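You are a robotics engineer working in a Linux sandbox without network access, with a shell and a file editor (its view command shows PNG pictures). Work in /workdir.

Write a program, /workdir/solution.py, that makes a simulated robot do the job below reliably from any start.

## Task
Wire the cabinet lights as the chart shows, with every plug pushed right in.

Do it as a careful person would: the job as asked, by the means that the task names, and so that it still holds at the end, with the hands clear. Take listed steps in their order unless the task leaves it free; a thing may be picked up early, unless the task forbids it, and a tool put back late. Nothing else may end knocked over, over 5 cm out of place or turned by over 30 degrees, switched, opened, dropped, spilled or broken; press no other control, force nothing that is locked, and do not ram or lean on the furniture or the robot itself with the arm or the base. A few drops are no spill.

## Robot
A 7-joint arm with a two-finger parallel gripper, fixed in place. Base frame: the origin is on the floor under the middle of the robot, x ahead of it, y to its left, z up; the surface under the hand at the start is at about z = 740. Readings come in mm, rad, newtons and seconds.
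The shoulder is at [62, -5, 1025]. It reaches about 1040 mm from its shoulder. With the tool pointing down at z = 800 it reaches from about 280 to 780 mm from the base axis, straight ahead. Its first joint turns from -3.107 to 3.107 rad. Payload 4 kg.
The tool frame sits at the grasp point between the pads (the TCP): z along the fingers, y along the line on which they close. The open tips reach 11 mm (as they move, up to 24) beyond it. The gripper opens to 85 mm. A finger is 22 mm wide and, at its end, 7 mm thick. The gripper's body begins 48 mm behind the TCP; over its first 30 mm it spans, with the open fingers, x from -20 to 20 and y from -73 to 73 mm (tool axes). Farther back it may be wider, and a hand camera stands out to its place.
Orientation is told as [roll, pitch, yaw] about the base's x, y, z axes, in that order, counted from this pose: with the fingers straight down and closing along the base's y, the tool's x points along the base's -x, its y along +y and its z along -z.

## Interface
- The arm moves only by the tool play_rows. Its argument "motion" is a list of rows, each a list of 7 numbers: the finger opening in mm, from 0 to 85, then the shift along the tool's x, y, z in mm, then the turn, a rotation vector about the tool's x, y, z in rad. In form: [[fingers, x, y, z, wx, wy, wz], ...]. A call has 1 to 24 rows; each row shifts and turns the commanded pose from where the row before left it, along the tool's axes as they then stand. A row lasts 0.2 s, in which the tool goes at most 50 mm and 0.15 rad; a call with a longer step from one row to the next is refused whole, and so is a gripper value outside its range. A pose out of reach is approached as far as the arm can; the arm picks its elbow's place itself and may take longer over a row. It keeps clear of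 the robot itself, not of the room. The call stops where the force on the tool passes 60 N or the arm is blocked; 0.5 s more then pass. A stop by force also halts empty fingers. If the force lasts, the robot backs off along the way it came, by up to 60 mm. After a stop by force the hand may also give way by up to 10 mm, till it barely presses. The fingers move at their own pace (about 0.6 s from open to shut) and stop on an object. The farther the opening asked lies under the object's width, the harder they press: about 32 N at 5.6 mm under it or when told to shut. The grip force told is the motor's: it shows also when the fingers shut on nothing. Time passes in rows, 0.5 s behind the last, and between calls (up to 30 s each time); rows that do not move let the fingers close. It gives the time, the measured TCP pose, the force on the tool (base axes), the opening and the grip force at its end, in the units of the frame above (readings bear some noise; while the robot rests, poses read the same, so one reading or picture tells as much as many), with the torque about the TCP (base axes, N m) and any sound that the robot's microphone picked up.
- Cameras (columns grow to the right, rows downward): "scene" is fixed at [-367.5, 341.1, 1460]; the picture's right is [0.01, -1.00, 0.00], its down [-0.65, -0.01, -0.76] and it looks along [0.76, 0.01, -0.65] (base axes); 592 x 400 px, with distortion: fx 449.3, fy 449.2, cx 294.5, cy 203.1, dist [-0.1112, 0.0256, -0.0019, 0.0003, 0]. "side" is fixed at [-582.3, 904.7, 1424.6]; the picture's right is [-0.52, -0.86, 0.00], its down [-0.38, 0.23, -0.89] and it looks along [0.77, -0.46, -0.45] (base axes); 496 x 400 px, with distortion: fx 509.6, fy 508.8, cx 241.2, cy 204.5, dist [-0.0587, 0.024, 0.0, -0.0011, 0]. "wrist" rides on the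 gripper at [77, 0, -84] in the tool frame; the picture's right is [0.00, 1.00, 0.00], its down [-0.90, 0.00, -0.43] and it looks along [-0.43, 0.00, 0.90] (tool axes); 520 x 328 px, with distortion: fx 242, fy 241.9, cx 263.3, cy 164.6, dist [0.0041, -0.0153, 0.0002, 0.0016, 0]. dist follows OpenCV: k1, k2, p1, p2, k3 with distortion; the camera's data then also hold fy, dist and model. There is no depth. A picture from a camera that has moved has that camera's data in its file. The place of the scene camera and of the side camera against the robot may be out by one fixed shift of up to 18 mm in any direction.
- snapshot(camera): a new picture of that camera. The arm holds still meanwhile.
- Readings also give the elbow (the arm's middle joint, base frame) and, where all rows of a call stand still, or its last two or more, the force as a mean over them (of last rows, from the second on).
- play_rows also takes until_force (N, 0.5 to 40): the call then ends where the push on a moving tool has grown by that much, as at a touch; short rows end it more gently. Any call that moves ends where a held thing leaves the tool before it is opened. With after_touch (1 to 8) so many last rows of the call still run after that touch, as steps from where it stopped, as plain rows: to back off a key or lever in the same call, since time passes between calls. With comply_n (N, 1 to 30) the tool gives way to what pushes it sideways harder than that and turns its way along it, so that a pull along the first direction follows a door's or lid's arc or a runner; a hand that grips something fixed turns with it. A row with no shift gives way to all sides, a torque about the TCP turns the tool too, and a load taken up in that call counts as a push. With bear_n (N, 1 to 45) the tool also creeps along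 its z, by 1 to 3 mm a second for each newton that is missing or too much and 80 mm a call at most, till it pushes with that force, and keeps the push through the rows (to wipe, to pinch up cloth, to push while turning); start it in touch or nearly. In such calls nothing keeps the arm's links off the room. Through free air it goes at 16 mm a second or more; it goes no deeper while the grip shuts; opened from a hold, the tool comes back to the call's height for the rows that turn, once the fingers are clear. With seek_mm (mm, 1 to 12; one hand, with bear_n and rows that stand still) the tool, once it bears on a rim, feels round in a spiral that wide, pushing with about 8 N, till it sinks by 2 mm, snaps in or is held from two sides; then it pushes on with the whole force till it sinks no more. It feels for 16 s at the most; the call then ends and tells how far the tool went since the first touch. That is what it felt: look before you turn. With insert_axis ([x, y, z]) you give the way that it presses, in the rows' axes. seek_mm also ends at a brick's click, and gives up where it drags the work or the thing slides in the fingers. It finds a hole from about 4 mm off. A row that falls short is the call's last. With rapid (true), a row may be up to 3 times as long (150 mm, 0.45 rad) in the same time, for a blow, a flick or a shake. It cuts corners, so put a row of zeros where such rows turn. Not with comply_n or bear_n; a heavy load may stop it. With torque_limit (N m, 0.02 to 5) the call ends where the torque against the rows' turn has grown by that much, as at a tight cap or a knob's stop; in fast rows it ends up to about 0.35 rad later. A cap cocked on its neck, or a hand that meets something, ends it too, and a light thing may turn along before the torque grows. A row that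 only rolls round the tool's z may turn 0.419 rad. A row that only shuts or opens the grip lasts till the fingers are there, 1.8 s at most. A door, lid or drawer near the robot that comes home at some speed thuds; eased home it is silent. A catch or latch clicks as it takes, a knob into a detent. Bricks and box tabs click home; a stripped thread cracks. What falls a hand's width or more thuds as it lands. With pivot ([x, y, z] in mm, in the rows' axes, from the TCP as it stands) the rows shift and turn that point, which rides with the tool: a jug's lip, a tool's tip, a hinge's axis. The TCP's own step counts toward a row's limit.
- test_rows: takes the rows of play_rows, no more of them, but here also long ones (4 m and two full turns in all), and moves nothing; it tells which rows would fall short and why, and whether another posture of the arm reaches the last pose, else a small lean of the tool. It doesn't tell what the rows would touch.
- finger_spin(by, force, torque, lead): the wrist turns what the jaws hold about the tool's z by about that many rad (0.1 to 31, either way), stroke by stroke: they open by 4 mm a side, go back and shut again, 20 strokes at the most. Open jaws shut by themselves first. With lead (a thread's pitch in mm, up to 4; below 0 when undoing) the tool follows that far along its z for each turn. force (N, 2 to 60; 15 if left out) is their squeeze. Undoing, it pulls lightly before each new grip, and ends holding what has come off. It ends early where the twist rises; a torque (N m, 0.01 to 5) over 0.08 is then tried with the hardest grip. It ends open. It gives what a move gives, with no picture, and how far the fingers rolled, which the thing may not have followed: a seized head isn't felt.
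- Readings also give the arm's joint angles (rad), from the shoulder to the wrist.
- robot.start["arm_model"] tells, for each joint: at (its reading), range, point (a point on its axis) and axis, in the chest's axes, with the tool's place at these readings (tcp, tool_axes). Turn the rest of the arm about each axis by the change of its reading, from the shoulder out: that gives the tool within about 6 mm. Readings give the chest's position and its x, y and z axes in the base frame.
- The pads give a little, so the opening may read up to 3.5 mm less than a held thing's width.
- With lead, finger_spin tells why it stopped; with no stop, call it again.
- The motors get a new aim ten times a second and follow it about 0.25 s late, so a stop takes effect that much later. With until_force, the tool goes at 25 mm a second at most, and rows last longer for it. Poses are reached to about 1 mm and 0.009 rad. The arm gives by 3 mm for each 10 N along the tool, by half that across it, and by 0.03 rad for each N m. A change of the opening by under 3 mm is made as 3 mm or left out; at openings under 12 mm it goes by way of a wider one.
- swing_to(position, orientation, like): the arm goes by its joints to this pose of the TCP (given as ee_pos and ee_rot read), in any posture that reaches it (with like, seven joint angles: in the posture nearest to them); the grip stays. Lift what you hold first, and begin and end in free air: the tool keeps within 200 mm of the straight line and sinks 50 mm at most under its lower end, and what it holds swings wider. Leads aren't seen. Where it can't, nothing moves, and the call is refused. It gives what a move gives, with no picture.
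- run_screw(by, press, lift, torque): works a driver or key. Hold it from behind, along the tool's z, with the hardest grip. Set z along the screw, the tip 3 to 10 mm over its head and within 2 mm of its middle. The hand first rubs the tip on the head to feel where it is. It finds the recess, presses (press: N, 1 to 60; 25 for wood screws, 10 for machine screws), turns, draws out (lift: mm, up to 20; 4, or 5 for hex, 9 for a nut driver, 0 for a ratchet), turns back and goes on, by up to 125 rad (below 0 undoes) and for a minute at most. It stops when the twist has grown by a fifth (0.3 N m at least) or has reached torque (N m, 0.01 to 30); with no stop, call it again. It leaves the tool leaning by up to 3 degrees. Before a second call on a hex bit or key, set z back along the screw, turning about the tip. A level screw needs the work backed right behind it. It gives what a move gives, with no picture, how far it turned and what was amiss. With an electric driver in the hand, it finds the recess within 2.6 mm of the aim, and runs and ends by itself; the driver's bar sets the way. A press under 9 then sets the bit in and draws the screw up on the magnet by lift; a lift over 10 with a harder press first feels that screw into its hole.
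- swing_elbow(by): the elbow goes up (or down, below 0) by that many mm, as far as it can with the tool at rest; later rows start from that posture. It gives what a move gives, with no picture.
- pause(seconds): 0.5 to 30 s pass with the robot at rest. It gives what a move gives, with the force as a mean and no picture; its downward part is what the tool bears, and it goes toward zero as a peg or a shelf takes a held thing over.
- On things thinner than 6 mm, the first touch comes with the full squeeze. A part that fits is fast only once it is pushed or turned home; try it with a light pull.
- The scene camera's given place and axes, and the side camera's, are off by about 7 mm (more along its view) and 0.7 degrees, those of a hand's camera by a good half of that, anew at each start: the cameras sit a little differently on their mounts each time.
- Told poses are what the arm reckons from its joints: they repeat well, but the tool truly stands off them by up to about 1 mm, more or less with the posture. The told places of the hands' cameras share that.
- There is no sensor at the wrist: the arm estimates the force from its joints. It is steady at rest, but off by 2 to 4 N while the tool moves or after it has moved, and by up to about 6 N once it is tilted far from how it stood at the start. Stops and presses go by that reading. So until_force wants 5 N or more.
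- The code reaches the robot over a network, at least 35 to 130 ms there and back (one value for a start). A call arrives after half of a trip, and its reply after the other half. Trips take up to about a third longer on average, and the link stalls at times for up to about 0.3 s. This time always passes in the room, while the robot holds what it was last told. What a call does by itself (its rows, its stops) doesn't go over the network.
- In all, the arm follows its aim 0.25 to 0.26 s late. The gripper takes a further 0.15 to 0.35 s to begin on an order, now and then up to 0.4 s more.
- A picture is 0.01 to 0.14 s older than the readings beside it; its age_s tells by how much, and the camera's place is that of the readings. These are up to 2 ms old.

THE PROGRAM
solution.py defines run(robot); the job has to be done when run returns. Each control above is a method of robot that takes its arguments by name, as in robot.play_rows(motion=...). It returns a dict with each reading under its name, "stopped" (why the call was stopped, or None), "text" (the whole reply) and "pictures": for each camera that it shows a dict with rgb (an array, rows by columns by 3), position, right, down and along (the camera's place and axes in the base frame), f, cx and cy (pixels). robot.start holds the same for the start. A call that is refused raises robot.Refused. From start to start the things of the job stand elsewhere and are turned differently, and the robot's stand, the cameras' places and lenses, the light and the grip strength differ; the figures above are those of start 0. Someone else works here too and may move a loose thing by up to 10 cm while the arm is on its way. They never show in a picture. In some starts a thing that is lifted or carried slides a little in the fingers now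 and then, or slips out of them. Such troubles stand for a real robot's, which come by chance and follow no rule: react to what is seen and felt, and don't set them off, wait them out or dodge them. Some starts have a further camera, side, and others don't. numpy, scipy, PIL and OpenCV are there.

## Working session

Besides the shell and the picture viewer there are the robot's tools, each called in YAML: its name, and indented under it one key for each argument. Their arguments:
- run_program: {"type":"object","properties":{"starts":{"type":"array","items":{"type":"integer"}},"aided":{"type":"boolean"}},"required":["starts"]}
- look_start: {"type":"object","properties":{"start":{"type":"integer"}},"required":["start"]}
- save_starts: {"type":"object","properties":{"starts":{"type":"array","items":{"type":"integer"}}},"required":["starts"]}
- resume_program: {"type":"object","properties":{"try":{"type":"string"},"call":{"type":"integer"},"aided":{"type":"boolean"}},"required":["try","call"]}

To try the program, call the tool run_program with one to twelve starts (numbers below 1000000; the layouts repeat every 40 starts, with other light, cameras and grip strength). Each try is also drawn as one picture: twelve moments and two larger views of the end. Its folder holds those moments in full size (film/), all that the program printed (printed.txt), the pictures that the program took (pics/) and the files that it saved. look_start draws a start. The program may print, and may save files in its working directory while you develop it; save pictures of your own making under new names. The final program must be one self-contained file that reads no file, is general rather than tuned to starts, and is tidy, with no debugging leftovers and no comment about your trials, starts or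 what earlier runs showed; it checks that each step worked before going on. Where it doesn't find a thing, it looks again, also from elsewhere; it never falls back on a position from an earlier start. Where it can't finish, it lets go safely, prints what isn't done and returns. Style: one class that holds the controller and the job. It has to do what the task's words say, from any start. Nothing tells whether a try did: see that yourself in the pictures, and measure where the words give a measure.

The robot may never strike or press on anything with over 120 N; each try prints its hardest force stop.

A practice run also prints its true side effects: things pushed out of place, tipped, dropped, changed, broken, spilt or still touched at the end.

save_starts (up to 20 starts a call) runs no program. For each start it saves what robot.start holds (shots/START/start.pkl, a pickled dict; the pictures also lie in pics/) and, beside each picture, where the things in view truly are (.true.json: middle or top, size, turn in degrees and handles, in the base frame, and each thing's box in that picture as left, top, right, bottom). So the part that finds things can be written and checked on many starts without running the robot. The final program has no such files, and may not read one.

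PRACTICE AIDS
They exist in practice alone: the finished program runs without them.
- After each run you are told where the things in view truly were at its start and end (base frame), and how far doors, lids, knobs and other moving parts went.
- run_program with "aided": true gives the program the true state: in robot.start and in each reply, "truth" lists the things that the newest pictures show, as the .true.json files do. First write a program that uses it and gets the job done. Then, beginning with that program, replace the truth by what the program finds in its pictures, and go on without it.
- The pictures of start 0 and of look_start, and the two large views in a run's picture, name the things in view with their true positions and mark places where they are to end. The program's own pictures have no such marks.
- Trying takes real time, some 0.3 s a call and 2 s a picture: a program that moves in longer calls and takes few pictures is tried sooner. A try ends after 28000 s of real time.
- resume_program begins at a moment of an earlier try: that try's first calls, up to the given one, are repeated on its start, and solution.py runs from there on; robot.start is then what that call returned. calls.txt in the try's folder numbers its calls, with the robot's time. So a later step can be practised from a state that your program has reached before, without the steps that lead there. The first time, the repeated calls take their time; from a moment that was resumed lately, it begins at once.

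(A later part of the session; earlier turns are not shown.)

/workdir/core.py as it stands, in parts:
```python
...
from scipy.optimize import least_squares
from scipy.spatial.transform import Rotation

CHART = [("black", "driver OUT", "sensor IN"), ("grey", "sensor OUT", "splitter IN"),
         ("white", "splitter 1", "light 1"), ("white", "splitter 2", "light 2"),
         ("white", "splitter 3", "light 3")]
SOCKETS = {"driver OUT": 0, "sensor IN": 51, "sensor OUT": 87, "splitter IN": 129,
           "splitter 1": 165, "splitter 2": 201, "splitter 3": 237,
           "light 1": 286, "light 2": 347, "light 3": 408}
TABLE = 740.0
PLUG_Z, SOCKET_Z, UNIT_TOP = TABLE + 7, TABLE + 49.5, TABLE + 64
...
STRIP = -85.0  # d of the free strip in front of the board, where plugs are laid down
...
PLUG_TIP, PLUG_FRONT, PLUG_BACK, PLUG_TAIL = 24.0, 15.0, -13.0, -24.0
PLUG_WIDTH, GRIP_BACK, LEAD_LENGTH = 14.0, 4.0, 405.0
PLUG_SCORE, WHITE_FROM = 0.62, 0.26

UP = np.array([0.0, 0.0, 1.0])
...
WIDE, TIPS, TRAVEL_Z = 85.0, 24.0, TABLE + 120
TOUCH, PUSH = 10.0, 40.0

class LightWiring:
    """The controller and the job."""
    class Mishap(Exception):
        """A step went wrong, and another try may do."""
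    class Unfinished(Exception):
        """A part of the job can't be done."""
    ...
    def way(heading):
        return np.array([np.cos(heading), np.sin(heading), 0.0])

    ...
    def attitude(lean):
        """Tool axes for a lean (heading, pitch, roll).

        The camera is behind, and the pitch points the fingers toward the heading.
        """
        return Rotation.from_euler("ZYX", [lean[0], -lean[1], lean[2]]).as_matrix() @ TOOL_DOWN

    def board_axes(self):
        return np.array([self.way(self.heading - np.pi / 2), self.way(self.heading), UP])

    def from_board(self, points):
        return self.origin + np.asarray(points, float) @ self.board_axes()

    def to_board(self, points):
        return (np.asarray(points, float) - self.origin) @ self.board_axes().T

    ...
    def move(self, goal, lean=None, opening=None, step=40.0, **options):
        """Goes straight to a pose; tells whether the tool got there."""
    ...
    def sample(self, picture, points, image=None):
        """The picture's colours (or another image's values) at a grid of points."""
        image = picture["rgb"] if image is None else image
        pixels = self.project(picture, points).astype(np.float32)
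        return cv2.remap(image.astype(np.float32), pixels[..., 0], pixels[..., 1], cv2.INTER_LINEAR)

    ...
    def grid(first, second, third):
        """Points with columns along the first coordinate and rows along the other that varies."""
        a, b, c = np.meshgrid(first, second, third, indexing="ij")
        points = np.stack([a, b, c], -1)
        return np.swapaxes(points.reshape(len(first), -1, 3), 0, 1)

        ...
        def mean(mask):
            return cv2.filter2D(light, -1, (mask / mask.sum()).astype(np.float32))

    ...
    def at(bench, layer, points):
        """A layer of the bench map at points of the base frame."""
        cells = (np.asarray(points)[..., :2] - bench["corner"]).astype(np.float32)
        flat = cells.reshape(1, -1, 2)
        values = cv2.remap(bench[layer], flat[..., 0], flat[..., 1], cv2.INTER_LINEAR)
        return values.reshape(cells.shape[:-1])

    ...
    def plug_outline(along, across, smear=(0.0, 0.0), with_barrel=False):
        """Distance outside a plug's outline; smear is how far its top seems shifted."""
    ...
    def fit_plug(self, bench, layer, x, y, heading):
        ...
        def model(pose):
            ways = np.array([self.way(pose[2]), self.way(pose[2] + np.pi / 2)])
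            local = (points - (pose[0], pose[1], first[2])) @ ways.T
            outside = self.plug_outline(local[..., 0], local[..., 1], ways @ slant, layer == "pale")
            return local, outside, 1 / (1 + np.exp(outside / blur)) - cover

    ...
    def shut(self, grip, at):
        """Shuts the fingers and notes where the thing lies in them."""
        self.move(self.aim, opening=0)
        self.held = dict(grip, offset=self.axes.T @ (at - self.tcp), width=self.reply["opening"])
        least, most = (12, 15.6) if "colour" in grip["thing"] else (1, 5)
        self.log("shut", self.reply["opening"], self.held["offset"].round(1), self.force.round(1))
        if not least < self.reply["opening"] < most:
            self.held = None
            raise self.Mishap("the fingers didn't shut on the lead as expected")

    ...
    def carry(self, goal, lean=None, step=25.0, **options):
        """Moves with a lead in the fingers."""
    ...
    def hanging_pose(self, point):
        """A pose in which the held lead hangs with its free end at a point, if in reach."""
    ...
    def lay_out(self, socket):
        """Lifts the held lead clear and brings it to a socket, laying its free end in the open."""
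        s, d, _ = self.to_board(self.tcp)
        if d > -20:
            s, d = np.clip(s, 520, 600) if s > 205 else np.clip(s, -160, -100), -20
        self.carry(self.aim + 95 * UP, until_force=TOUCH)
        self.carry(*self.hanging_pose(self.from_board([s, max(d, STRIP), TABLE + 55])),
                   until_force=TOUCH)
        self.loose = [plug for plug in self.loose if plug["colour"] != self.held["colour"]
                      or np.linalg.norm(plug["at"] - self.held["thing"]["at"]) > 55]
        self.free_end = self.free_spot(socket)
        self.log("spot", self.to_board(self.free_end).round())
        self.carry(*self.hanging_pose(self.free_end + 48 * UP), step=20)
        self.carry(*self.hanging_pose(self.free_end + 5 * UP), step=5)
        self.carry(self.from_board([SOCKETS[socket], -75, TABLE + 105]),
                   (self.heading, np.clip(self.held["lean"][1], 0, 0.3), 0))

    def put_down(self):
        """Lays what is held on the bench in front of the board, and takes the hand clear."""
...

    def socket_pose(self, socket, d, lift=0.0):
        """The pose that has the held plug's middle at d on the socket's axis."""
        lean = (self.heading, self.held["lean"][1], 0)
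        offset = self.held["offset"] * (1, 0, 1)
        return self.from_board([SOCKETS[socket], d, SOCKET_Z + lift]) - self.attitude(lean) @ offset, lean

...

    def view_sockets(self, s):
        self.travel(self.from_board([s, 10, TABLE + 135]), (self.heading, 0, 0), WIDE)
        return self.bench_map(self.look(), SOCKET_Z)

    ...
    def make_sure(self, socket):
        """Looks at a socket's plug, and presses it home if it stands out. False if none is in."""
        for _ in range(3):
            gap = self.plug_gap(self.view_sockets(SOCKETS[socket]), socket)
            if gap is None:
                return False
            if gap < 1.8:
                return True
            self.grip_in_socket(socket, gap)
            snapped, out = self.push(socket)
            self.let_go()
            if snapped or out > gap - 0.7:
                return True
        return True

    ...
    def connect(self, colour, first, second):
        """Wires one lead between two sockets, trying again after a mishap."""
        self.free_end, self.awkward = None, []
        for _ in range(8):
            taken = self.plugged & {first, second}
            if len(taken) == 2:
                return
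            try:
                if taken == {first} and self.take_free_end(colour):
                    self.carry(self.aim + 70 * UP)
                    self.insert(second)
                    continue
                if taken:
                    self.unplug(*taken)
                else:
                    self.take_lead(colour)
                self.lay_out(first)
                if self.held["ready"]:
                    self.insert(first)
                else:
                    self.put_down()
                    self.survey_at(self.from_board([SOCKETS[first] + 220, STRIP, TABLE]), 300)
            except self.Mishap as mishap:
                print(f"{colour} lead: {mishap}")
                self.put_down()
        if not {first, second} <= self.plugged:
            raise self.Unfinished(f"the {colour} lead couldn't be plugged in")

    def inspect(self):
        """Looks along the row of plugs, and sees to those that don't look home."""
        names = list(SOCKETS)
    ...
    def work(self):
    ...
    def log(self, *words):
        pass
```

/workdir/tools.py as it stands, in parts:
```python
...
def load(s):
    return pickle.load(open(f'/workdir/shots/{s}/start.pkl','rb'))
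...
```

```bash
cd /workdir && cat t_hand.py t_job.py mk.sh lg.sh pv.py dev.py tools.py; ls runs
```

```text
import pickle
def run(robot):
    J=LightWiring(robot); J.find_board(); J.measure_board()
    rng=np.random.default_rng(int(J.origin[0]*10)); data=[]
    T=[t for t in robot.start['truth'] if 'plug' in t['name']]
    J.loose=[dict(at=np.array(t['centre']),heading=np.radians(t['yaw']+90),score=1,colour=t['name'].split()[0]) for t in T]
    J.benches=[]
    for colour in ('black','grey','white'):
        gs=[g for g in map(J.plan_grip,[p for p in J.loose if p['colour']==colour]) if g and g['lean'][1]==0 and g['lean'][2]==0]
        if not gs: continue
        g=max(gs,key=lambda g:min(g['gap'],12)-np.linalg.norm(g['tcp'][:2])/100); at,h=g['thing']['at'],g['thing']['heading']
        J.travel(g['tcp']+20*UP,g['lean'],28)
        for k in range(7):
            pitch=rng.uniform(-.3,.3) if k else 0.; lean=(h,pitch,0); R=J.attitude(lean)
            tips=at-(4+rng.uniform(-4,4))*J.way(h); tips[2]=TABLE+max(2,1.5+11*abs(np.sin(pitch)))+rng.uniform(0,3)
            tcp=tips-24*R[:,2]
            if not J.in_reach(tcp+60*UP,R): continue
            J.move(tcp,lean,28,step=10); J.move(J.aim,opening=0); low=J.aim.copy()
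            J.move(low+65*UP,step=30)
            r=robot.snapshot(camera='wrist'); p=dict(r['pictures']['wrist']); p['hand']=(J.tcp,J.axes,J.reply['opening']); p=J.corrected(p,J.mount_error)
            ts=[t for t in r['truth'] if 'plug' in t['name']]; t=min(ts,key=lambda t:np.linalg.norm(t['centre']-J.tcp))
            data.append(dict(pic=p,truth=t,colour=colour,pitch=pitch,heading=h))
            if J.reply['opening']<10: break
            J.move(low+.5*UP,step=30); J.move(J.aim,opening=28)
            at=np.array([*t['centre'][:2],747.])
    pickle.dump(data,open('hand.pkl','wb')); print(len(data))

import pickle, time
np.set_printoptions(suppress=True, linewidth=200, legacy='1.25')
def run(robot):
    J=LightWiring(robot); out=open('log.txt','w'); pics=[]
    def log(*w):
        print(f"{J.reply['time_s']:.0f}",*w,file=out,flush=True)
        if w[0]=='push' and 'snap' not in str(w[3]) or w[0]=='posture': print(*w[:6])
    J.log=log
    look=J.look
    def look2(camera='wrist'):
        p=look(camera); pics.append(dict(p,plugged=set(J.plugged),t=J.reply['time_s'])); log('pic',len(pics)-1); return p
    J.look=look2
    put=J.put_down
    def put2():
        log('put_down',J.to_board(J.tcp).round(),J.held is not None,J.reply['stopped'],J.reply.get('heard'),J.reply['opening'],J.force.round()); put()
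    J.put_down=put2
    push=J.push
    def push2(socket,lift=0.):
        if lift==0: J.look()
        return push(socket,lift)
    J.push=push2
    try: J.work()
    finally: pickle.dump(dict(origin=J.origin,heading=J.heading,mount=J.mount_error,pics=pics),open('survey.pkl','wb'))
    print('plugged',len(J.plugged),'pics',len(pics))
#!/bin/bash
cat /workdir/core.py /workdir/$1 > /workdir/solution.py
#!/bin/bash
# lg.sh START [pattern]
f=$(ls -d /workdir/runs/*_start$1 | tail -1)
grep -v " pic " $f/log.txt | grep -E "${2:-.}" | cut -c1-${3:-190}
# pv.py START t1 t2 ... : pictures nearest those times, from the latest run of START (or RUN_startN)
import sys
from dev import *
d=sys.argv[1]; d='runs/'+d if 'start' in d else sorted(glob.glob(f'runs/*_start{d}'))[-1]
D=pickle.load(open(d+'/survey.pkl','rb')); ims=[]
crop='c' in sys.argv
for t in [a for a in sys.argv[2:] if a!='c']:
    p=min(D['pics'],key=lambda p:abs(p['t']-float(t))); im=np.ascontiguousarray(p['rgb'][::-1,::-1])
    if crop: im=cv2.resize(im[10:200,185:335],None,fx=2.5,fy=2.5,interpolation=cv2.INTER_CUBIC)
    cv2.putText(im,f"{p['t']:.0f}",(5,im.shape[0]-6),0,.6,(255,0,0),2); ims.append(im)
grid(ims,5 if crop else 3,'tmp/a.png',1 if crop else 1.15)
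from tools import *
import glob, importlib, core
from core import *
class Fake:
    start=load(0)
def job(D):
    J=LightWiring(Fake); J.origin,J.heading,J.mount_error=D['origin'],D['heading'],D['mount']; return J
SURV={int(f.split('start')[1].split('/')[0]):f for f in sorted(glob.glob('/workdir/runs/00[89]*/survey.pkl'))}
def surv(s): return pickle.load(open(SURV[s],'rb'))
import pickle, json, numpy as np, cv2, os
from PIL import Image
def load(s):
    return pickle.load(open(f'/workdir/shots/{s}/start.pkl','rb'))
def truth(s):
    out={}
    for c in ('scene','wrist','side'):
        p=f'/workdir/shots/{s}/pics/000_{c}.true.json'
        if os.path.exists(p):
            for t in json.load(open(p))['things']:
                out[(t['name'],tuple(t['centre']))]=t
    return list(out.values())
def grid(ims,cols,path,scale=1):
    h=max(i.shape[0] for i in ims); w=max(i.shape[1] for i in ims)
    rows=(len(ims)+cols-1)//cols
    G=np.zeros((rows*h,cols*w,3),np.uint8)
    for k,i in enumerate(ims):
        if i.ndim==2: i=np.dstack([i]*3)
        G[k//cols*h:k//cols*h+i.shape[0],k%cols*w:k%cols*w+i.shape[1]]=i
    if scale!=1: G=cv2.resize(G,None,fx=scale,fy=scale,interpolation=cv2.INTER_CUBIC if scale>1 else cv2.INTER_AREA)
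    Image.fromarray(G).save(path)
def project(c,P):
    P=np.asarray(P,float)-c['position']
    x=P@c['right'];y=P@c['down'];z=P@c['along']
    z=np.where(z>1,z,np.nan)
    x=x/z;y=y/z
    k1,k2,p1,p2,k3=c['dist'];r2=x*x+y*y
    r2=np.where(r2<2.2,r2,np.nan)
    g=1+k1*r2+k2*r2*r2+k3*r2**3
    xd=x*g+2*p1*x*y+p2*(r2+2*x*x);yd=y*g+p1*(r2+2*y*y)+2*p2*x*y
    return np.stack([c['f']*xd+c['cx'],c['fy']*yd+c['cy']],-1)
def rays(c,uv):
    uv=np.asarray(uv,float).reshape(-1,1,2)
    K=np.array([[c['f'],0,c['cx']],[0,c['fy'],c['cy']],[0,0,1]])
    n=cv2.undistortPoints(uv,K,np.array(c['dist'],float)).reshape(-1,2)
    return n[:,:1]*c['right']+n[:,1:]*c['down']+c['along']
def onplane(c,uv,z):
    r=rays(c,uv); return c['position']+r*((z-c['position'][2])/r[:,2:])
def ortho(c,o,ex,ey,w,h):
    i,j=np.meshgrid(np.arange(w),np.arange(h))
    P=np.asarray(o,float)+i[...,None]*np.asarray(ex,float)+j[...,None]*np.asarray(ey,float)
    uv=np.nan_to_num(project(c,P),nan=-10).astype(np.float32)
    return cv2.remap(c['rgb'],uv[...,0],uv[...,1],cv2.INTER_CUBIC)
002_start1
004_start0
005_start0
006_start0
007_start22
008_start0
008_start11
008_start5
008_start7
009_start1
009_start10
009_start13
009_start15
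009_start17
009_start18
009_start2
009_start25
009_start3
009_start35
009_start6
009_start8
010_start6
011_start6
011_start8
012_start0
013_start0
014_start0
015_start0
016_start0
017_start0
017_start1
017_start15
017_start22
017_start35
017_start6
018_start12
018_start14
018_start19
018_start2
018_start3
018_start4
018_start8
018_start9
```

```bash
cd /workdir && cat > h_data.py <<'E'
from dev import *
np.set_printoptions(suppress=True, linewidth=200, legacy='1.25')
H=[]
for f in sorted(glob.glob('runs/018_start*/hand.pkl')):
    for d in pickle.load(open(f,'rb')):
        d['start']=int(f.split('start')[1].split('/')[0]); 
        tcp,axes,op=d['pic']['hand']; d['off']=axes.T@(np.array(d['truth']['centre'])-tcp); d['op']=op
        H.append(d)
E
python -c "
from h_data import *
print(H[1]['truth'])
for d in H[:24]: print(d['start'],d['colour'],round(d['pitch'],2),d['off'].round(1),d['op'],d['truth'].get('tilt'),round(np.degrees(d['heading'])-90-d['truth']['yaw'],1))
ims=[]
for d in H[::9][:14]:
    im=np.ascontiguousarray(d['pic']['rgb'][::-1,::-1]); im=cv2.resize(im[40:190,215:305],None,fx=3,fy=3,interpolation=cv2.INTER_CUBIC)
    cv2.putText(im,f\"{d['pitch']:.2f} {d['off'][0]:.0f} {d['off'][2]:.0f}\",(5,im.shape[0]-6),0,.6,(255,0,0),2); ims.append(im)
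grid(ims,7,'tmp/a.png')
"
```

```text
{'name': 'black light plug', 'centre': [248.0, 572.0, 812.0], 'size': [14.0, 14.0, 48.0], 'yaw': -54.0, 'tilt': 90, 'foot_top_z': [805.0, 819.0]}
12 black 0.0 [-0.7  0.4 18.8] 14.0 90 0.0
12 black -0.01 [-4.6 -0.2 19.3] 14.0 90 0.0
12 black 0.08 [-3.8  0.2 21.7] 14.0 90 0.0
12 black -0.18 [-2.9  0.2 22.9] 14.0 90 0.0
12 black -0.03 [-0.1  0.5 19.7] 14.0 90 0.0
12 black -0.26 [-6.6  0.  21.1] 14.0 90 0.0
12 black 0.05 [-4.8 -0.2 19.5] 14.0 90 0.0
12 grey 0.0 [-3.3 -0.1 21.5] 14.0 90 0.0
12 grey -0.12 [-1.  -0.6 22.3] 14.0 90 0.0
12 grey -0.08 [-1.8 -0.  20. ] 14.0 90 0.0
12 grey 0.29 [-6.7  0.8 24. ] 14.0 90 0.0
12 grey 0.04 [-1.6  0.2 21.9] 14.0 90 0.0
12 grey 0.3 [-2.6  0.1 23.8] 14.0 90 0.0
12 grey -0.04 [-1.1  0.4 19. ] 14.0 90 0.0
12 white 0.0 [-1.5 -0.5 22.4] 14.0 90 0.0
12 white 0.28 [-6.5 -0.  24.7] 14.0 90 0.0
12 white -0.11 [-4.6 -0.1 19.9] 14.0 90 0.0
12 white -0.21 [-5.9 -0.3 20. ] 14.0 90 0.0
12 white 0.22 [-6.5  0.9 23.9] 14.0 90 0.0
12 white 0.23 [-5.6  0.4 23.9] 14.0 90 -1.0
14 black 0.0 [-6.3  0.2 21.3] 14.1 90 0.0
14 black -0.03 [-1.5  0.1 19.4] 14.1 90 0.0
14 black -0.1 [-3.3  0.8 21. ] 14.1 90 0.0
14 black 0.12 [-1.4  0.5 21.8] 14.1 90 0.0
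```

View /workdir/tmp/a.png

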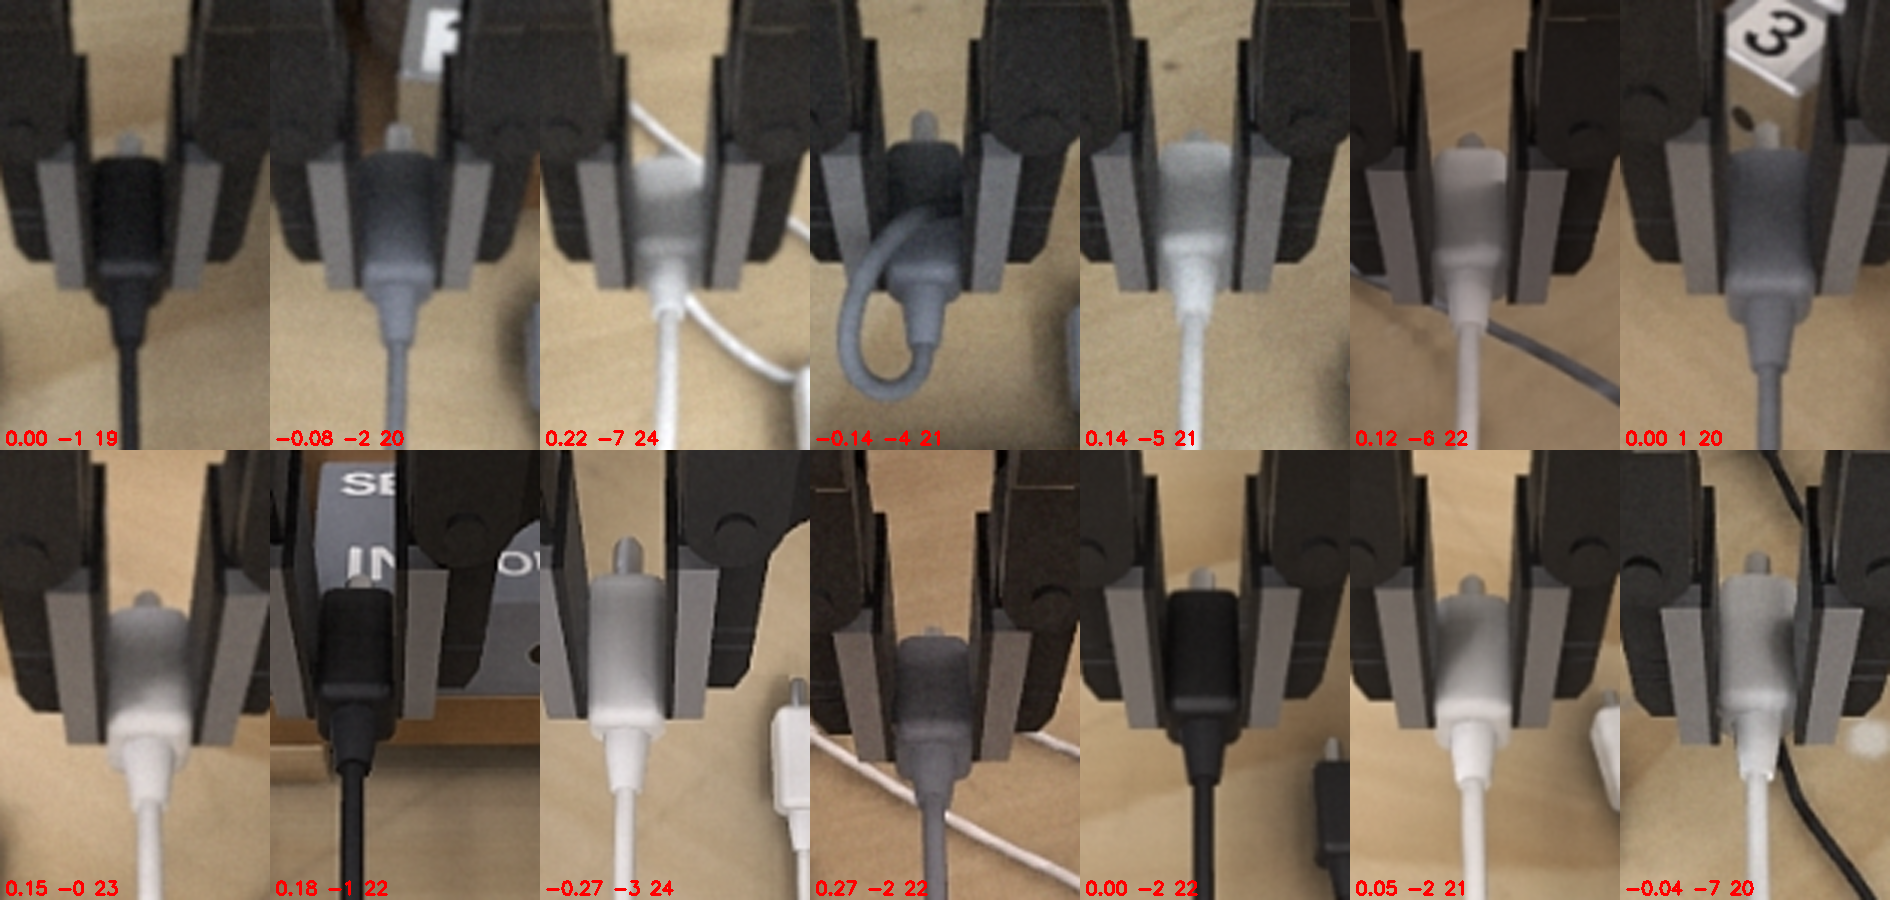

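```bash
cd /workdir && cat > h_view.py <<'E'
from h_data import *
J=LightWiring(Fake)
def pt(d,a,h,y=0):
    # plug point (along a, up h) in the base frame, true pose
    return np.array(d['truth']['centre'])+a*J.way(d['heading'])+h*UP+y*J.way(d['heading']+np.pi/2)
ims=[]
for d in H[2::7][:16]:
    p=d['pic']; tcp,axes,_=p['hand']; cam=axes.T@(p['position']-tcp)
    ph=np.arange(0.95,0.25,-0.0015); ys=np.arange(-11,11.01,0.2)
    P=cam+132*np.stack([-np.sin(ph)[:,None]+0*ys,0*ph[:,None]+ys/132,np.cos(ph)[:,None]+0*ys],-1); P[...,1]-=cam[1]
    im=np.clip(J.sample(p,tcp+P@axes.T),0,255).astype(np.uint8).copy()
    for a,h in ((24,2.75),(15,7),(-13,7),(-13,-7),(-24,-2.8)):
        q=axes.T@(pt(d,a,h)-tcp)-cam; r=int(round((0.95-np.arctan2(-q[0],q[2]))/0.0015))
        cv2.line(im,(0,r),(12,r),(255,0,0),1); cv2.line(im,(98,r),(110,r),(255,0,0),1)
    cv2.putText(im,f"{d['pitch']:.2f}",(5,im.shape[0]-6),0,.5,(255,0,0),1); ims.append(im)
grid(ims,16,'tmp/a.png',1.1)
E
python h_view.py
```

```text
(no output)
```

View /workdir/tmp/a.png

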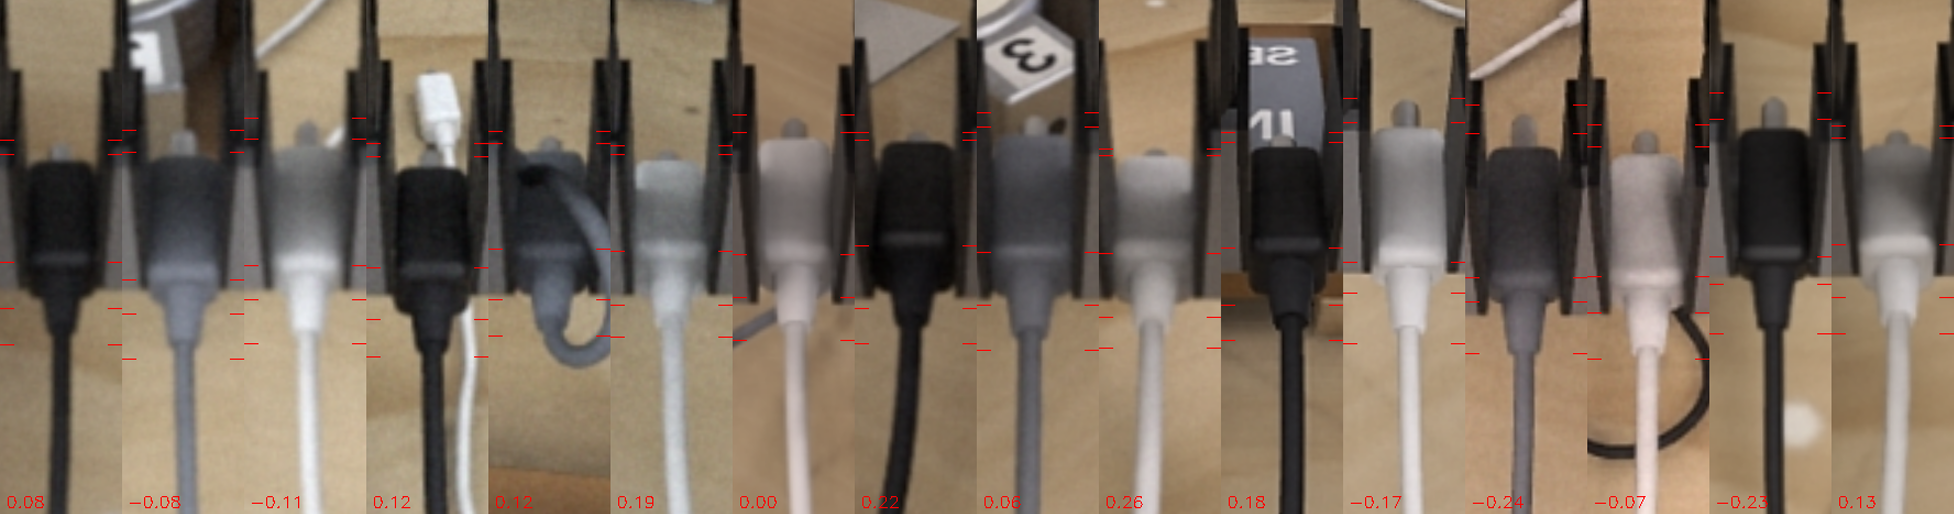

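```bash
cd /workdir && cat > h_feat.py <<'E'
from h_data import *
from scipy.ndimage import gaussian_filter1d
J=LightWiring(Fake)
PH=np.arange(0.95,0.3,-0.001); YS=np.arange(-7,7.01,0.2)
def strips(p):
    tcp,axes,_=p['hand']; cam=axes.T@(p['position']-tcp)
    # points on the plane z=17 (tool), along rays of the mid plane
    depth=(17-cam[2])
    P=np.stack([cam[0]-depth*np.tan(PH)[:,None]+0*YS,0*PH[:,None]+YS,17+0*PH[:,None]+0*YS],-1)
    im=np.log(J.sample(p,tcp+P@axes.T)+12)
    g=gaussian_filter1d(im,4,axis=0,order=1)*1000/132   # per mm
    def band(a,b): return g[:,(abs(YS)>=a)&(abs(YS)<=b)].mean(1)
    def norm(v): return np.sqrt(v.mean(1)**2+3*v.var(1)*3)
    return cam,np.array([norm(band(0,1.7)-band(3.6,5.4)*0),norm(band(3.4,5.4)),band(0,5).mean(1),norm(band(4.6,6.2)),norm(band(1.9,2.8))])
def phi(cam,x,z,tilt,a,h):
    # plug runs along -x; tilt>0 = nose up against the tool
    X=x-a*np.cos(tilt)+h*np.sin(tilt); Z=z-a*np.sin(tilt)-h*np.cos(tilt)
    return np.arctan2(cam[0]-X,Z-cam[2])
if __name__=='__main__':
    F=[(24,2),(14.3,6.3),(-12,6.5),(-12.3,-6.3),(-23,-1.5)]
    rows=[]
    for d in H:
        cam,R=strips(d['pic']); r=[]
        for k,(a,h) in enumerate(F):
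            f=phi(cam,d['off'][0],d['off'][2],-d['pitch'],a,h); w=abs(PH-f)<(0.013 if k==0 else 0.02)
            i=np.argmax(np.where(w,R[k],-9)); r+= [(PH[i]-f)*132,R[k][i]]
        rows.append(r)
    rows=np.array(rows); pitch=np.array([d['pitch'] for d in H]); col=np.array([d['colour'] for d in H])
    for c in ('black','grey','white'):
        m=col==c; e=rows[m][:,::2]; rel=e-e[:,1:2]
        print(c,m.sum(),'med',np.median(e,0).round(2),'mad',(1.48*np.median(abs(e-np.median(e,0)),0)).round(2),'rel med',np.median(rel,0).round(2),'rel mad',(1.48*np.median(abs(rel-np.median(rel,0)),0)).round(2),'amp',np.percentile(rows[m][:,1::2],[10,50],axis=0).round(3).tolist())
    for k in range(5): print(k,np.polyfit(pitch,rows[:,2*k]-(rows[:,2] if k!=1 else 0),1).round(2))
E
python h_feat.py
```

```text
black 40 med [-0.58 -0.76  1.28  0.74  0.22] mad [1.03 0.58 0.68 1.03 0.79] rel med [0.22 0.   2.15 1.68 0.87] rel mad [0.38 0.   0.42 0.32 0.29] amp [[0.142, 0.638, 0.242, 0.342, 0.14], [0.177, 0.777, 0.276, 0.505, 0.307]]
grey 31 med [-0.59 -0.79  0.71  0.53 -0.43] mad [0.8  0.4  0.76 0.47 0.58] rel med [0.17 0.   1.68 1.31 0.44] rel mad [0.18 0.   0.57 0.27 0.23] amp [[0.166, 0.209, 0.109, 0.168, 0.105], [0.197, 0.33, 0.149, 0.32, 0.152]]
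white 51 med [-0.63 -0.42  1.33  0.88  0.18] mad [0.71 0.51 0.74 0.97 0.98] rel med [-0.13  0.    1.79  1.15  0.43] rel mad [0.22 0.   0.26 0.42 0.38] amp [[0.158, 0.177, 0.091, 0.114, 0.07], [0.179, 0.21, 0.114, 0.166, 0.104]]
0 [-1.64 -0.01]
1 [ 1.27 -0.56]
2 [-2.2   1.79]
3 [0.06 1.29]
4 [-0.56  0.59]
```

```bash
cd /workdir && cat > h_fit.py <<'E'
from h_feat import *
from scipy.optimize import least_squares
F0=np.array([(24,2),(14.3,6.3),(-12,6.5),(-12.3,-6.3),(-23,-1.5)],float)
S=[strips(d['pic']) for d in H]
# calibrate (a,h) of each feature; each sample has a free common offset
obs=[]
for d,(cam,R) in zip(H,S):
    r=[]
    for k,(a,h) in enumerate(F0):
        f=phi(cam,d['off'][0],d['off'][2],-d['pitch'],a,h)+[-.6,-.6,1.2,.7,0][k]/132; w=abs(PH-f)<(0.011 if k==0 else 0.016)
        r.append(PH[np.argmax(np.where(w,R[k],-9))])
    obs.append(r)
obs=np.array(obs)
def res(v):
    F=v.reshape(5,2); e=np.array([[phi(cam,d['off'][0],d['off'][2],-d['pitch'],a,h) for a,h in F] for d,(cam,R) in zip(H,S)])
    e=(e-obs)*132; m=np.median(e,1,keepdims=True); e=e-m
    e[[d['pitch']>0.12 for d in H],0]=0
    return np.r_[e.ravel()/0.3,m.ravel()/0.7,(F-F0).ravel()/0.7]
fit=least_squares(res,F0.ravel(),loss='soft_l1'); print(fit.x.reshape(5,2).round(2)); print(np.std(res(fit.x)[:5*len(H)].reshape(-1,5),0)*.3)
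F=fit.x.reshape(5,2)
rng=np.random.default_rng(0)
for mode in range(3):
  out=[]
  for d,(cam,R) in zip(H,S):
    x0,z0=d['off'][0]+rng.normal()*1.5,d['off'][2]+rng.normal()*1.0
    x,z,t=np.meshgrid(np.arange(-14,8,.25),np.arange(14,30,.5),np.arange(-.6,.61,.02),indexing='ij',sparse=True)
    sc=-((z-z0)/[3,5,2][mode])**2/2-((x-x0)/8)**2/2-(t/1.)**2/2
    parts=[]
    for k,(a,h) in enumerate(F):
        f=phi(cam,x,z,t,a,h); r=np.maximum(R[k],0); v=np.log(r+0.04)
        parts.append(np.interp(-f,-PH,v)); sc=sc+parts[-1]
    i=np.unravel_index(sc.argmax(),sc.shape); X,Z,T=x.ravel()[i[0]],z.ravel()[i[1]],t.ravel()[i[2]]
    tt=-d['pitch']
    out.append((X-d['off'][0],Z-d['off'][2],T-tt,(Z-24*np.sin(T))-(d['off'][2]-24*np.sin(tt)),sc.max()))
  out=np.array(out); print(mode,'med',np.median(out,0).round(3),'p90',np.percentile(abs(out),90,axis=0).round(3))
  if mode==0:
    for i,(d,o) in enumerate(zip(H,out)):
        if abs(o[2])>.07 or abs(o[3])>2.5: print(i,d['start'],d['colour'],round(d['pitch'],2),d['truth']['tilt'],o.round(2))
E
python h_fit.py
```

```text
[[ 23.34   1.91]
 [ 13.63   6.09]
 [-10.25   6.02]
 [-12.13  -5.14]
 [-23.05  -1.54]]
[0.41516164 0.26320916 0.23720703 0.40846903 0.50205228]
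0 med [-0.081 -0.    -0.001  0.046 -7.052] p90 [1.567 1.269 0.039 1.239 8.834]
19 12 white 0.23 90 [-1.4   1.15  0.09 -0.95 -8.73]
29 14 grey 0.22 90 [ 2.69  0.11 -0.14  3.34 -5.93]
109 8 white 0.11 90 [-1.3   2.83  0.01  2.52 -9.42]
113 9 black 0.17 89 [-0.47 -0.38 -0.23  4.94 -5.51]
1 med [ 0.109  0.003 -0.001  0.143 -7.017] p90 [1.534 1.484 0.036 1.293 8.839]
2 med [ 0.117 -0.002 -0.001  0.026 -7.098] p90 [1.434 1.449 0.039 1.41  8.83 ]
```

```bash
cd /workdir && cp core.py tmp/core_v2.py && python - <<'E'
s=open('core.py').read()
def rep(a,b,n=1):
    global s
    assert s.count(a)==n,(s.count(a),a)
    s=s.replace(a,b)
rep('''from scipy.optimize import least_squares
''','''from scipy.ndimage import gaussian_filter1d
from scipy.optimize import least_squares
''')
rep('''from scipy.spatial.transform import Rotation
''','''from scipy.spatial.transform import Rotation
from scipy.special import expit
''')
rep('''PLUG_SCORE, WHITE_FROM = 0.62, 0.26
''','''# Edges of a held plug that the wrist camera sees: along, up, and from where to where across.
HELD_EDGES = {"barrel": (23.3, 1.9, 0.0, 1.7), "front": (13.6, 6.1, 3.4, 5.4),
              "ridge": (-10.3, 6.0, 0.0, 5.0), "back": (-12.1, -5.1, 4.6, 6.2),
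              "sleeve": (-23.1, -1.5, 1.9, 2.8)}
PLUG_SCORE, WHITE_FROM = 0.62, 0.26
''')
rep("1 / (1 + np.exp(outside / blur)) - cover","expit(-outside / blur) - cover")
rep('''        self.held = dict(grip, offset=self.axes.T @ (at - self.tcp), width=self.reply["opening"])
''','''        self.held = dict(grip, offset=self.axes.T @ (at - self.tcp), pitch=grip["lean"][1],
                         width=self.reply["opening"])
''')
rep('''        self.carry(self.from_board([SOCKETS[socket], -75, TABLE + 105]),
                   (self.heading, np.clip(self.held["lean"][1], 0, 0.3), 0))
''','''        self.carry(self.from_board([SOCKETS[socket], -90, TABLE + 115]),
                   (self.heading, np.clip(self.held["pitch"], 0, 0.3), 0))
''')
a=s.index('    def socket_pose'); b=s.index('    def view_sockets')
s=s[:a]+'''    def measure_hold(self):
        """Sees where the plug lies in the fingers, and which pitch of the tool makes it level."""
        picture = self.look()
        camera = self.axes.T @ (picture["position"] - self.tcp)
        angles, across = np.arange(0.3, 0.95, 0.001), np.arange(-7, 7.01, 0.2)
        points = self.grid(camera[0] - (17 - camera[2]) * np.tan(angles), across, [17.0])
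        colours = np.log(self.sample(picture, self.tcp + points @ self.axes.T) + 12)
        slopes = -7.6 * gaussian_filter1d(colours, 4, axis=1, order=1)
        x, z, pitch = np.meshgrid(np.arange(-18, 10, 0.25), np.arange(12, 31, 0.5),
                                  np.arange(-0.8, 0.81, 0.02), indexing="ij", sparse=True)
        before = self.held["offset"]
        score = -((x - before[0]) / 8) ** 2 - ((z - before[2]) / 3.5) ** 2 - (
            (pitch - self.held["pitch"]) / 0.6) ** 2
        for name, (along, up, inner, outer) in HELD_EDGES.items():
            slope = slopes[(abs(across) >= inner) & (abs(across) <= outer)].mean(0)
            edge = (np.maximum(slope.mean(1), 0) if name == "ridge"
                    else np.hypot(slope.mean(1), 3 * slope.std(1)))
            seen_at = np.arctan2(camera[0] - x + along * np.cos(pitch) + up * np.sin(pitch),
                                 z - camera[2] + along * np.sin(pitch) - up * np.cos(pitch))
            score = score + 2 * np.interp(seen_at, angles, np.log(edge + 0.04))
        i, j, k = np.unravel_index(score.argmax(), score.shape)
        x, z, pitch = x.flat[i], z.flat[j], pitch.flat[k]
        self.log("hold", before.round(1), round(self.held["pitch"], 2), "->", x, z, round(pitch, 2), round(score.max() / 2, 1), self.reply["opening"])
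        self.held.update(offset=np.array([x, 0, z]), pitch=pitch)
        if not (-0.3 < pitch < 0.37 and -13 < x < 2.5 + 18 * min(pitch, 0) and z < 27):
            raise self.Mishap("the plug lies badly in the fingers")

    def socket_pose(self, socket, d, lift=0.0):
        """The pose that has the held plug level, with its middle at d on the socket's axis."""
        lean = (self.heading, self.held["pitch"], 0)
        offset = self.attitude(lean) @ (self.held["offset"] * (1, 0, 1))
        return self.from_board([SOCKETS[socket], d, SOCKET_Z + lift]) - offset, lean

    def push(self, socket, lift=0.0):
        """Pushes the held plug in; tells whether it snapped, and how far from home it seems."""
        self.move(*self.socket_pose(socket, 26, lift), step=2.6, until_force=PUSH)
        off = (self.to_board(self.tcp + self.axes @ self.held["offset"])
               - (SOCKETS[socket], -PLUG_FRONT, SOCKET_Z))
        self.log("push", socket, lift, self.reply.get("heard"), off.round(1), (self.board_axes() @ self.force).round(), self.reply["opening"], np.round(self.reply["joint angles"], 1))
        return "snap" in str(self.reply.get("heard")), np.linalg.norm(off)

    def let_go(self):
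        self.held = None
        self.move(self.aim, opening=24)
        self.move(self.aim + 35 * UP, step=12)

    def insert(self, socket):
        """Brings the held plug to a socket and pushes it home."""
        self.carry(*self.socket_pose(socket, -95, 45))
        for attempt, lift in enumerate((0, 0, 2.5, -2.5)):
            self.carry(*self.socket_pose(socket, -95, 12), step=15)
            self.measure_hold()
            self.carry(*self.socket_pose(socket, -35, lift), step=12)
            snapped, off = self.push(socket, lift)
            if snapped or (attempt >= 2 and off < 2.5):
                self.let_go()
                if not snapped and not self.make_sure(socket):
                    self.free_end = self.from_board([SOCKETS[socket], -50, PLUG_Z])
                    raise self.Mishap("the plug didn't stay in")
                self.plugged.add(socket)
                return
            self.carry(*self.socket_pose(socket, -35, lift), step=6)
        raise self.Mishap("the plug didn't find the socket")

    def plug_gap(self, bench, socket):
        """How far a socket's plug stands out from home; None if there is no plug."""
        layer = "dark" if socket in CHART[0] else "pale"
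        d, across = np.mgrid[-52:-4:0.5, -13:13.1:0.5]
        points = self.from_board(np.stack([SOCKETS[socket] + across, d, 0 * d + SOCKET_Z], -1))
        cover, seen = self.at(bench, layer, points), self.at(bench, "seen", points) > 0.99
        sight = self.board_axes() @ (points[48, 26] - bench["camera"])
        smear = 7 * sight[1::-1] / -sight[2]
        gaps, misfits = np.arange(-2, 10, 0.25), []
        for gap in gaps:
            outside = self.plug_outline(d + HOME_SEEN + gap, across, smear)
            misfits.append(np.mean((expit(-outside / 0.6) - cover)[seen] ** 2))
        gap, body = gaps[np.argmin(misfits)], seen & (d > -26) & (abs(across) < 5)
        self.log("gap", socket, gap, round(min(misfits), 3), round(float(cover[body].mean()), 2), body.sum())
        return gap if body.sum() > 100 and cover[body].mean() > 0.7 and gap < 8 else None

'''+s[b:]
rep('''PLUG_WIDTH, GRIP_BACK, LEAD_LENGTH = 14.0, 4.0, 405.0
''','''GRIP_BACK, LEAD_LENGTH = 4.0, 405.0
HOME_SEEN = 13.6  # how far before the socket the outline of a plug that is home has its middle
''')
rep('''            snapped, out = self.push(socket)
            self.let_go()
            if snapped or out > gap - 0.7:
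                return True
''','''            snapped, off = self.push(socket)
            self.let_go()
            if snapped or off > gap - 0.7:
                return True
''')
rep('''        self.carry(self.aim + 95 * UP, until_force=TOUCH)
        self.carry(*self.hanging_pose(self.from_board([s, max(d, STRIP), TABLE + 55])),
                   until_force=TOUCH)
''','''        self.carry(self.aim + 95 * UP, until_force=TUG)
        self.carry(*self.hanging_pose(self.from_board([s, max(d, STRIP), TABLE + 55])),
                   until_force=TUG)
''')
rep("TOUCH, PUSH = 10.0, 40.0","TOUCH, TUG, PUSH = 10.0, 14.0, 40.0")
rep('''                print(f"{colour} lead: {mishap}")
                self.put_down()
        if not {first, second} <= self.plugged:
            raise self.Unfinished(f"the {colour} lead couldn't be plugged in")
''','''                print(f"{colour} lead: {mishap}")
                self.log("MISHAP", mishap)
                self.put_down()
            except self.Unfinished as trouble:
                print(f"{colour} lead: {trouble}")
                return
''')
open('core.py','w').write(s)
E
cat > t_job.py <<'E'

import pickle, time
np.set_printoptions(suppress=True, linewidth=200, legacy='1.25')
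def run(robot):
    J=LightWiring(robot); out=open('log.txt','w'); pics=[]
    def log(*w):
        print(f"{J.reply['time_s']:.0f}",*w,file=out,flush=True)
        if w[0]=='push' and 'snap' not in str(w[3]) or w[0]=='posture': print(*w[:5])
    J.log=log
    look=J.look
    def look2(camera='wrist'):
        p=look(camera); pics.append(dict(p,plugged=set(J.plugged),t=J.reply['time_s'])); log('pic',len(pics)-1); return p
    J.look=look2
    put=J.put_down
    def put2():
        log('put_down',J.to_board(J.tcp).round(),J.held is not None,J.reply['stopped'],J.reply.get('heard'),J.reply['opening'],J.force.round()); put()
    J.put_down=put2
    note=J.note
    def note2(r):
        x=note(r)
        if r.get('heard') and 'snap' not in str(r['heard']) or r.get('stopped') and 'push' not in str(r['stopped']) and 'touch' not in str(r['stopped']): log('note',r.get('heard'),r.get('stopped'),J.to_board(J.tcp).round(),J.force.round())
        return x
    J.note=note2
    try: J.work()
    finally: pickle.dump(dict(origin=J.origin,heading=J.heading,mount=J.mount_error,pics=pics),open('survey.pkl','wb'))
    print('plugged',len(J.plugged),'pics',len(pics))
E
./mk.sh t_job.py; cat > h_chk.py <<'E'
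from h_data import *
import time
J=LightWiring(Fake); out=[]
t0=time.time()
for d in H:
    J.tcp,J.axes,_=d['pic']['hand']; J.look=lambda: d['pic']; J.held=dict(offset=np.array([-4,0,d['off'][2]+.5]),pitch=0.)
    try: J.measure_hold()
    except J.Mishap: pass
    o=J.held['offset']-d['off']; out.append((o[0],o[2],J.held['pitch']-d['pitch']))
out=np.array(out); print(np.median(out,0),np.percentile(abs(out),90,axis=0),(time.time()-t0)/len(H))
E
python h_chk.py; grep -h push runs/017_start*/log.txt | cut -c1-120 | awk 'NR%3==0' | head -30; head -5 runs/017_start1/calls.txt; grep -i -m3 "stopped" runs/017_start1/calls.txt
```

```text
[-0.14666202  0.2809105   0.0001783 ] [1.23251957 0.82046791 0.03387024] 0.03144522963977251
161 push sensor OUT 0 snap -2.0 [  0.7 -13.   -1. ] [-0. -0. -1.] 13.9 [ 0.5  0.8 -0.8  1.8 -2.4 -0.9 -0.8]
267 push light 1 0 snap -2.7 [  0.8 -12.3  -1.9] [ -9. -35.   8.] 13.9 [ 0.1  0.8 -0.8  1.8 -2.4 -1.  -0.4]
448 push splitter 3 0 snap -2.0 [  0.6 -13.   -1.4] [-2. -3.  0.] 13.9 [ 0.2  0.8 -0.7  1.8 -2.5 -0.9 -0.5]
555 push light 3 0 None 3.8 [  1.1 -18.8  -4. ] [-2. -0.  1.] 13.9 [-0.1  0.9 -0.8  1.6 -2.4 -1.1 -0.1]
688 push splitter 3 0 snap -1.1 [ -0.2 -13.9  -0.8] [-3. -3.  1.] 13.9 [ 0.1  0.8 -0.9  1.8 -2.3 -1.  -0.6]
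166 push sensor OUT 0 snap -2.2 [  0.4 -12.8  -1.2] [ 2. -3.  0.] 14.1 [ 1.   1.  -0.5  1.2 -2.7 -1.1 -0.7]
272 push light 1 0 snap -3.4 [ -0.1 -11.6  -1.2] [ -8. -37.   7.] 14.1 [ 0.5  0.9 -0.7  1.4 -2.5 -1.1 -0.5]
465 push splitter 3 0 snap -3.2 [ -0.4 -11.8  -1.4] [ 1. -3.  1.] 14.1 [ 0.6  0.9 -0.7  1.4 -2.5 -1.1 -0.6]
599 push light 3 0 snap -3.6 [  0.1 -11.4  -1.3] [ -9. -34.   5.] 14.1 [ 0.2  1.  -0.9  1.4 -2.3 -1.2 -0.4]
169 push sensor OUT 0 snap -2.0 [  0.2 -13.   -0.9] [ 0. -4.  1.] 14.0 [ 0.7  0.8 -0.8  1.7 -2.5 -0.9 -1. ]
277 push light 1 0 snap -2.4 [ -0.3 -12.6  -1.2] [-0. -4.  2.] 14.0 [ 0.3  0.8 -0.8  1.9 -2.5 -0.9 -0.6]
410 push splitter 3 0 snap -1.8 [  0.3 -13.2  -0.6] [ 1. -3.  3.] 14.0 [ 0.6  0.6 -0.5  2.2 -2.1 -0.3 -1.1]
121 push sensor IN 0 snap -1.3 [  0.1 -13.7  -0.2] [ 3. -4.  3.] 13.9 [ 0.8  0.9 -0.7  1.5 -2.5 -1.  -0.9]
253 push splitter 1 0 snap -1.0 [ -0.2 -14.    0.1] [ 2. -5.  3.] 13.9 [ 0.6  0.8 -0.7  1.6 -2.5 -1.  -0.8]
358 push light 2 0 snap -2.0 [  1.2 -13.   -1. ] [ -7. -36.   8.] 13.9 [ 0.3  0.8 -0.7  1.6 -2.5 -1.  -0.4]
82 push driver OUT 0 snap -3.1 [  0.4 -11.9  -1.1] [ 2. -4.  3.] 14.0 [ 0.7  1.  -0.8  1.3 -2.4 -1.1 -0.8]
241 push splitter IN 0 snap -4.8 [ -0.3 -10.2  -1.5] [ -7. -37.   8.] 14.0 [ 0.5  1.1 -0.8  1.2 -2.4 -1.3 -0.5]
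435 push splitter 2 0 snap -3.3 [  0.2 -11.7  -1.6] [ -9. -35.   7.] 14.0 [ 0.4  1.1 -0.8  1.2 -2.4 -1.3 -0.4]
556 push light 2 0 None -6.6 [  0.6  -8.4 -11.1] [ -5. -31.  -6.] 14.0 [ 0.2  1.1 -0.9  1.1 -2.3 -1.3 -0.2]
718 push splitter 2 0 snap -1.7 [  0.2 -13.3  -0.9] [ -8. -37.   8.] 14.0 [ 0.4  1.1 -0.9  1.2 -2.3 -1.3 -0.5]
169 push sensor OUT 0 snap -6.3 [-0.6 -8.7 -2.2] [-2. -3.  4.] 14.1 [ 0.6  0.8 -0.8  1.8 -2.5 -0.9 -0.9]
278 push light 1 0 snap -5.4 [ 0.  -9.6 -2.3] [-1. -3.  4.] 14.1 [ 0.2  0.8 -0.8  1.8 -2.4 -0.9 -0.5]
420 push splitter 3 0 snap -7.2 [-0.5 -7.8 -2.5] [-1. -3.  2.] 14.1 [ 0.3  0.8 -0.7  1.9 -2.5 -0.8 -0.6]
1 16.8 s swing_to
2 18.1 s play_rows
3 18.2 s snapshot
4 21.0 s play_rows
5 21.1 s snapshot
```

```bash
cd /workdir && python - <<'E'
s=open('core.py').read()
s=s.replace('''        self.move(self.aim, opening=24)
        self.move(self.aim + 35 * UP, step=12)
''','''        self.log("letgo0", self.reply["stopped"], self.to_board(self.tcp).round(1), self.to_board(self.aim).round(1))
        self.move(self.aim, opening=24)
        self.log("letgo1", self.to_board(self.tcp).round(1), self.force.round())
        self.move(self.aim + 35 * UP, step=12)
''')
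open('core.py','w').write(s)
E
./mk.sh t_job.py
```

```text
(no output)
```

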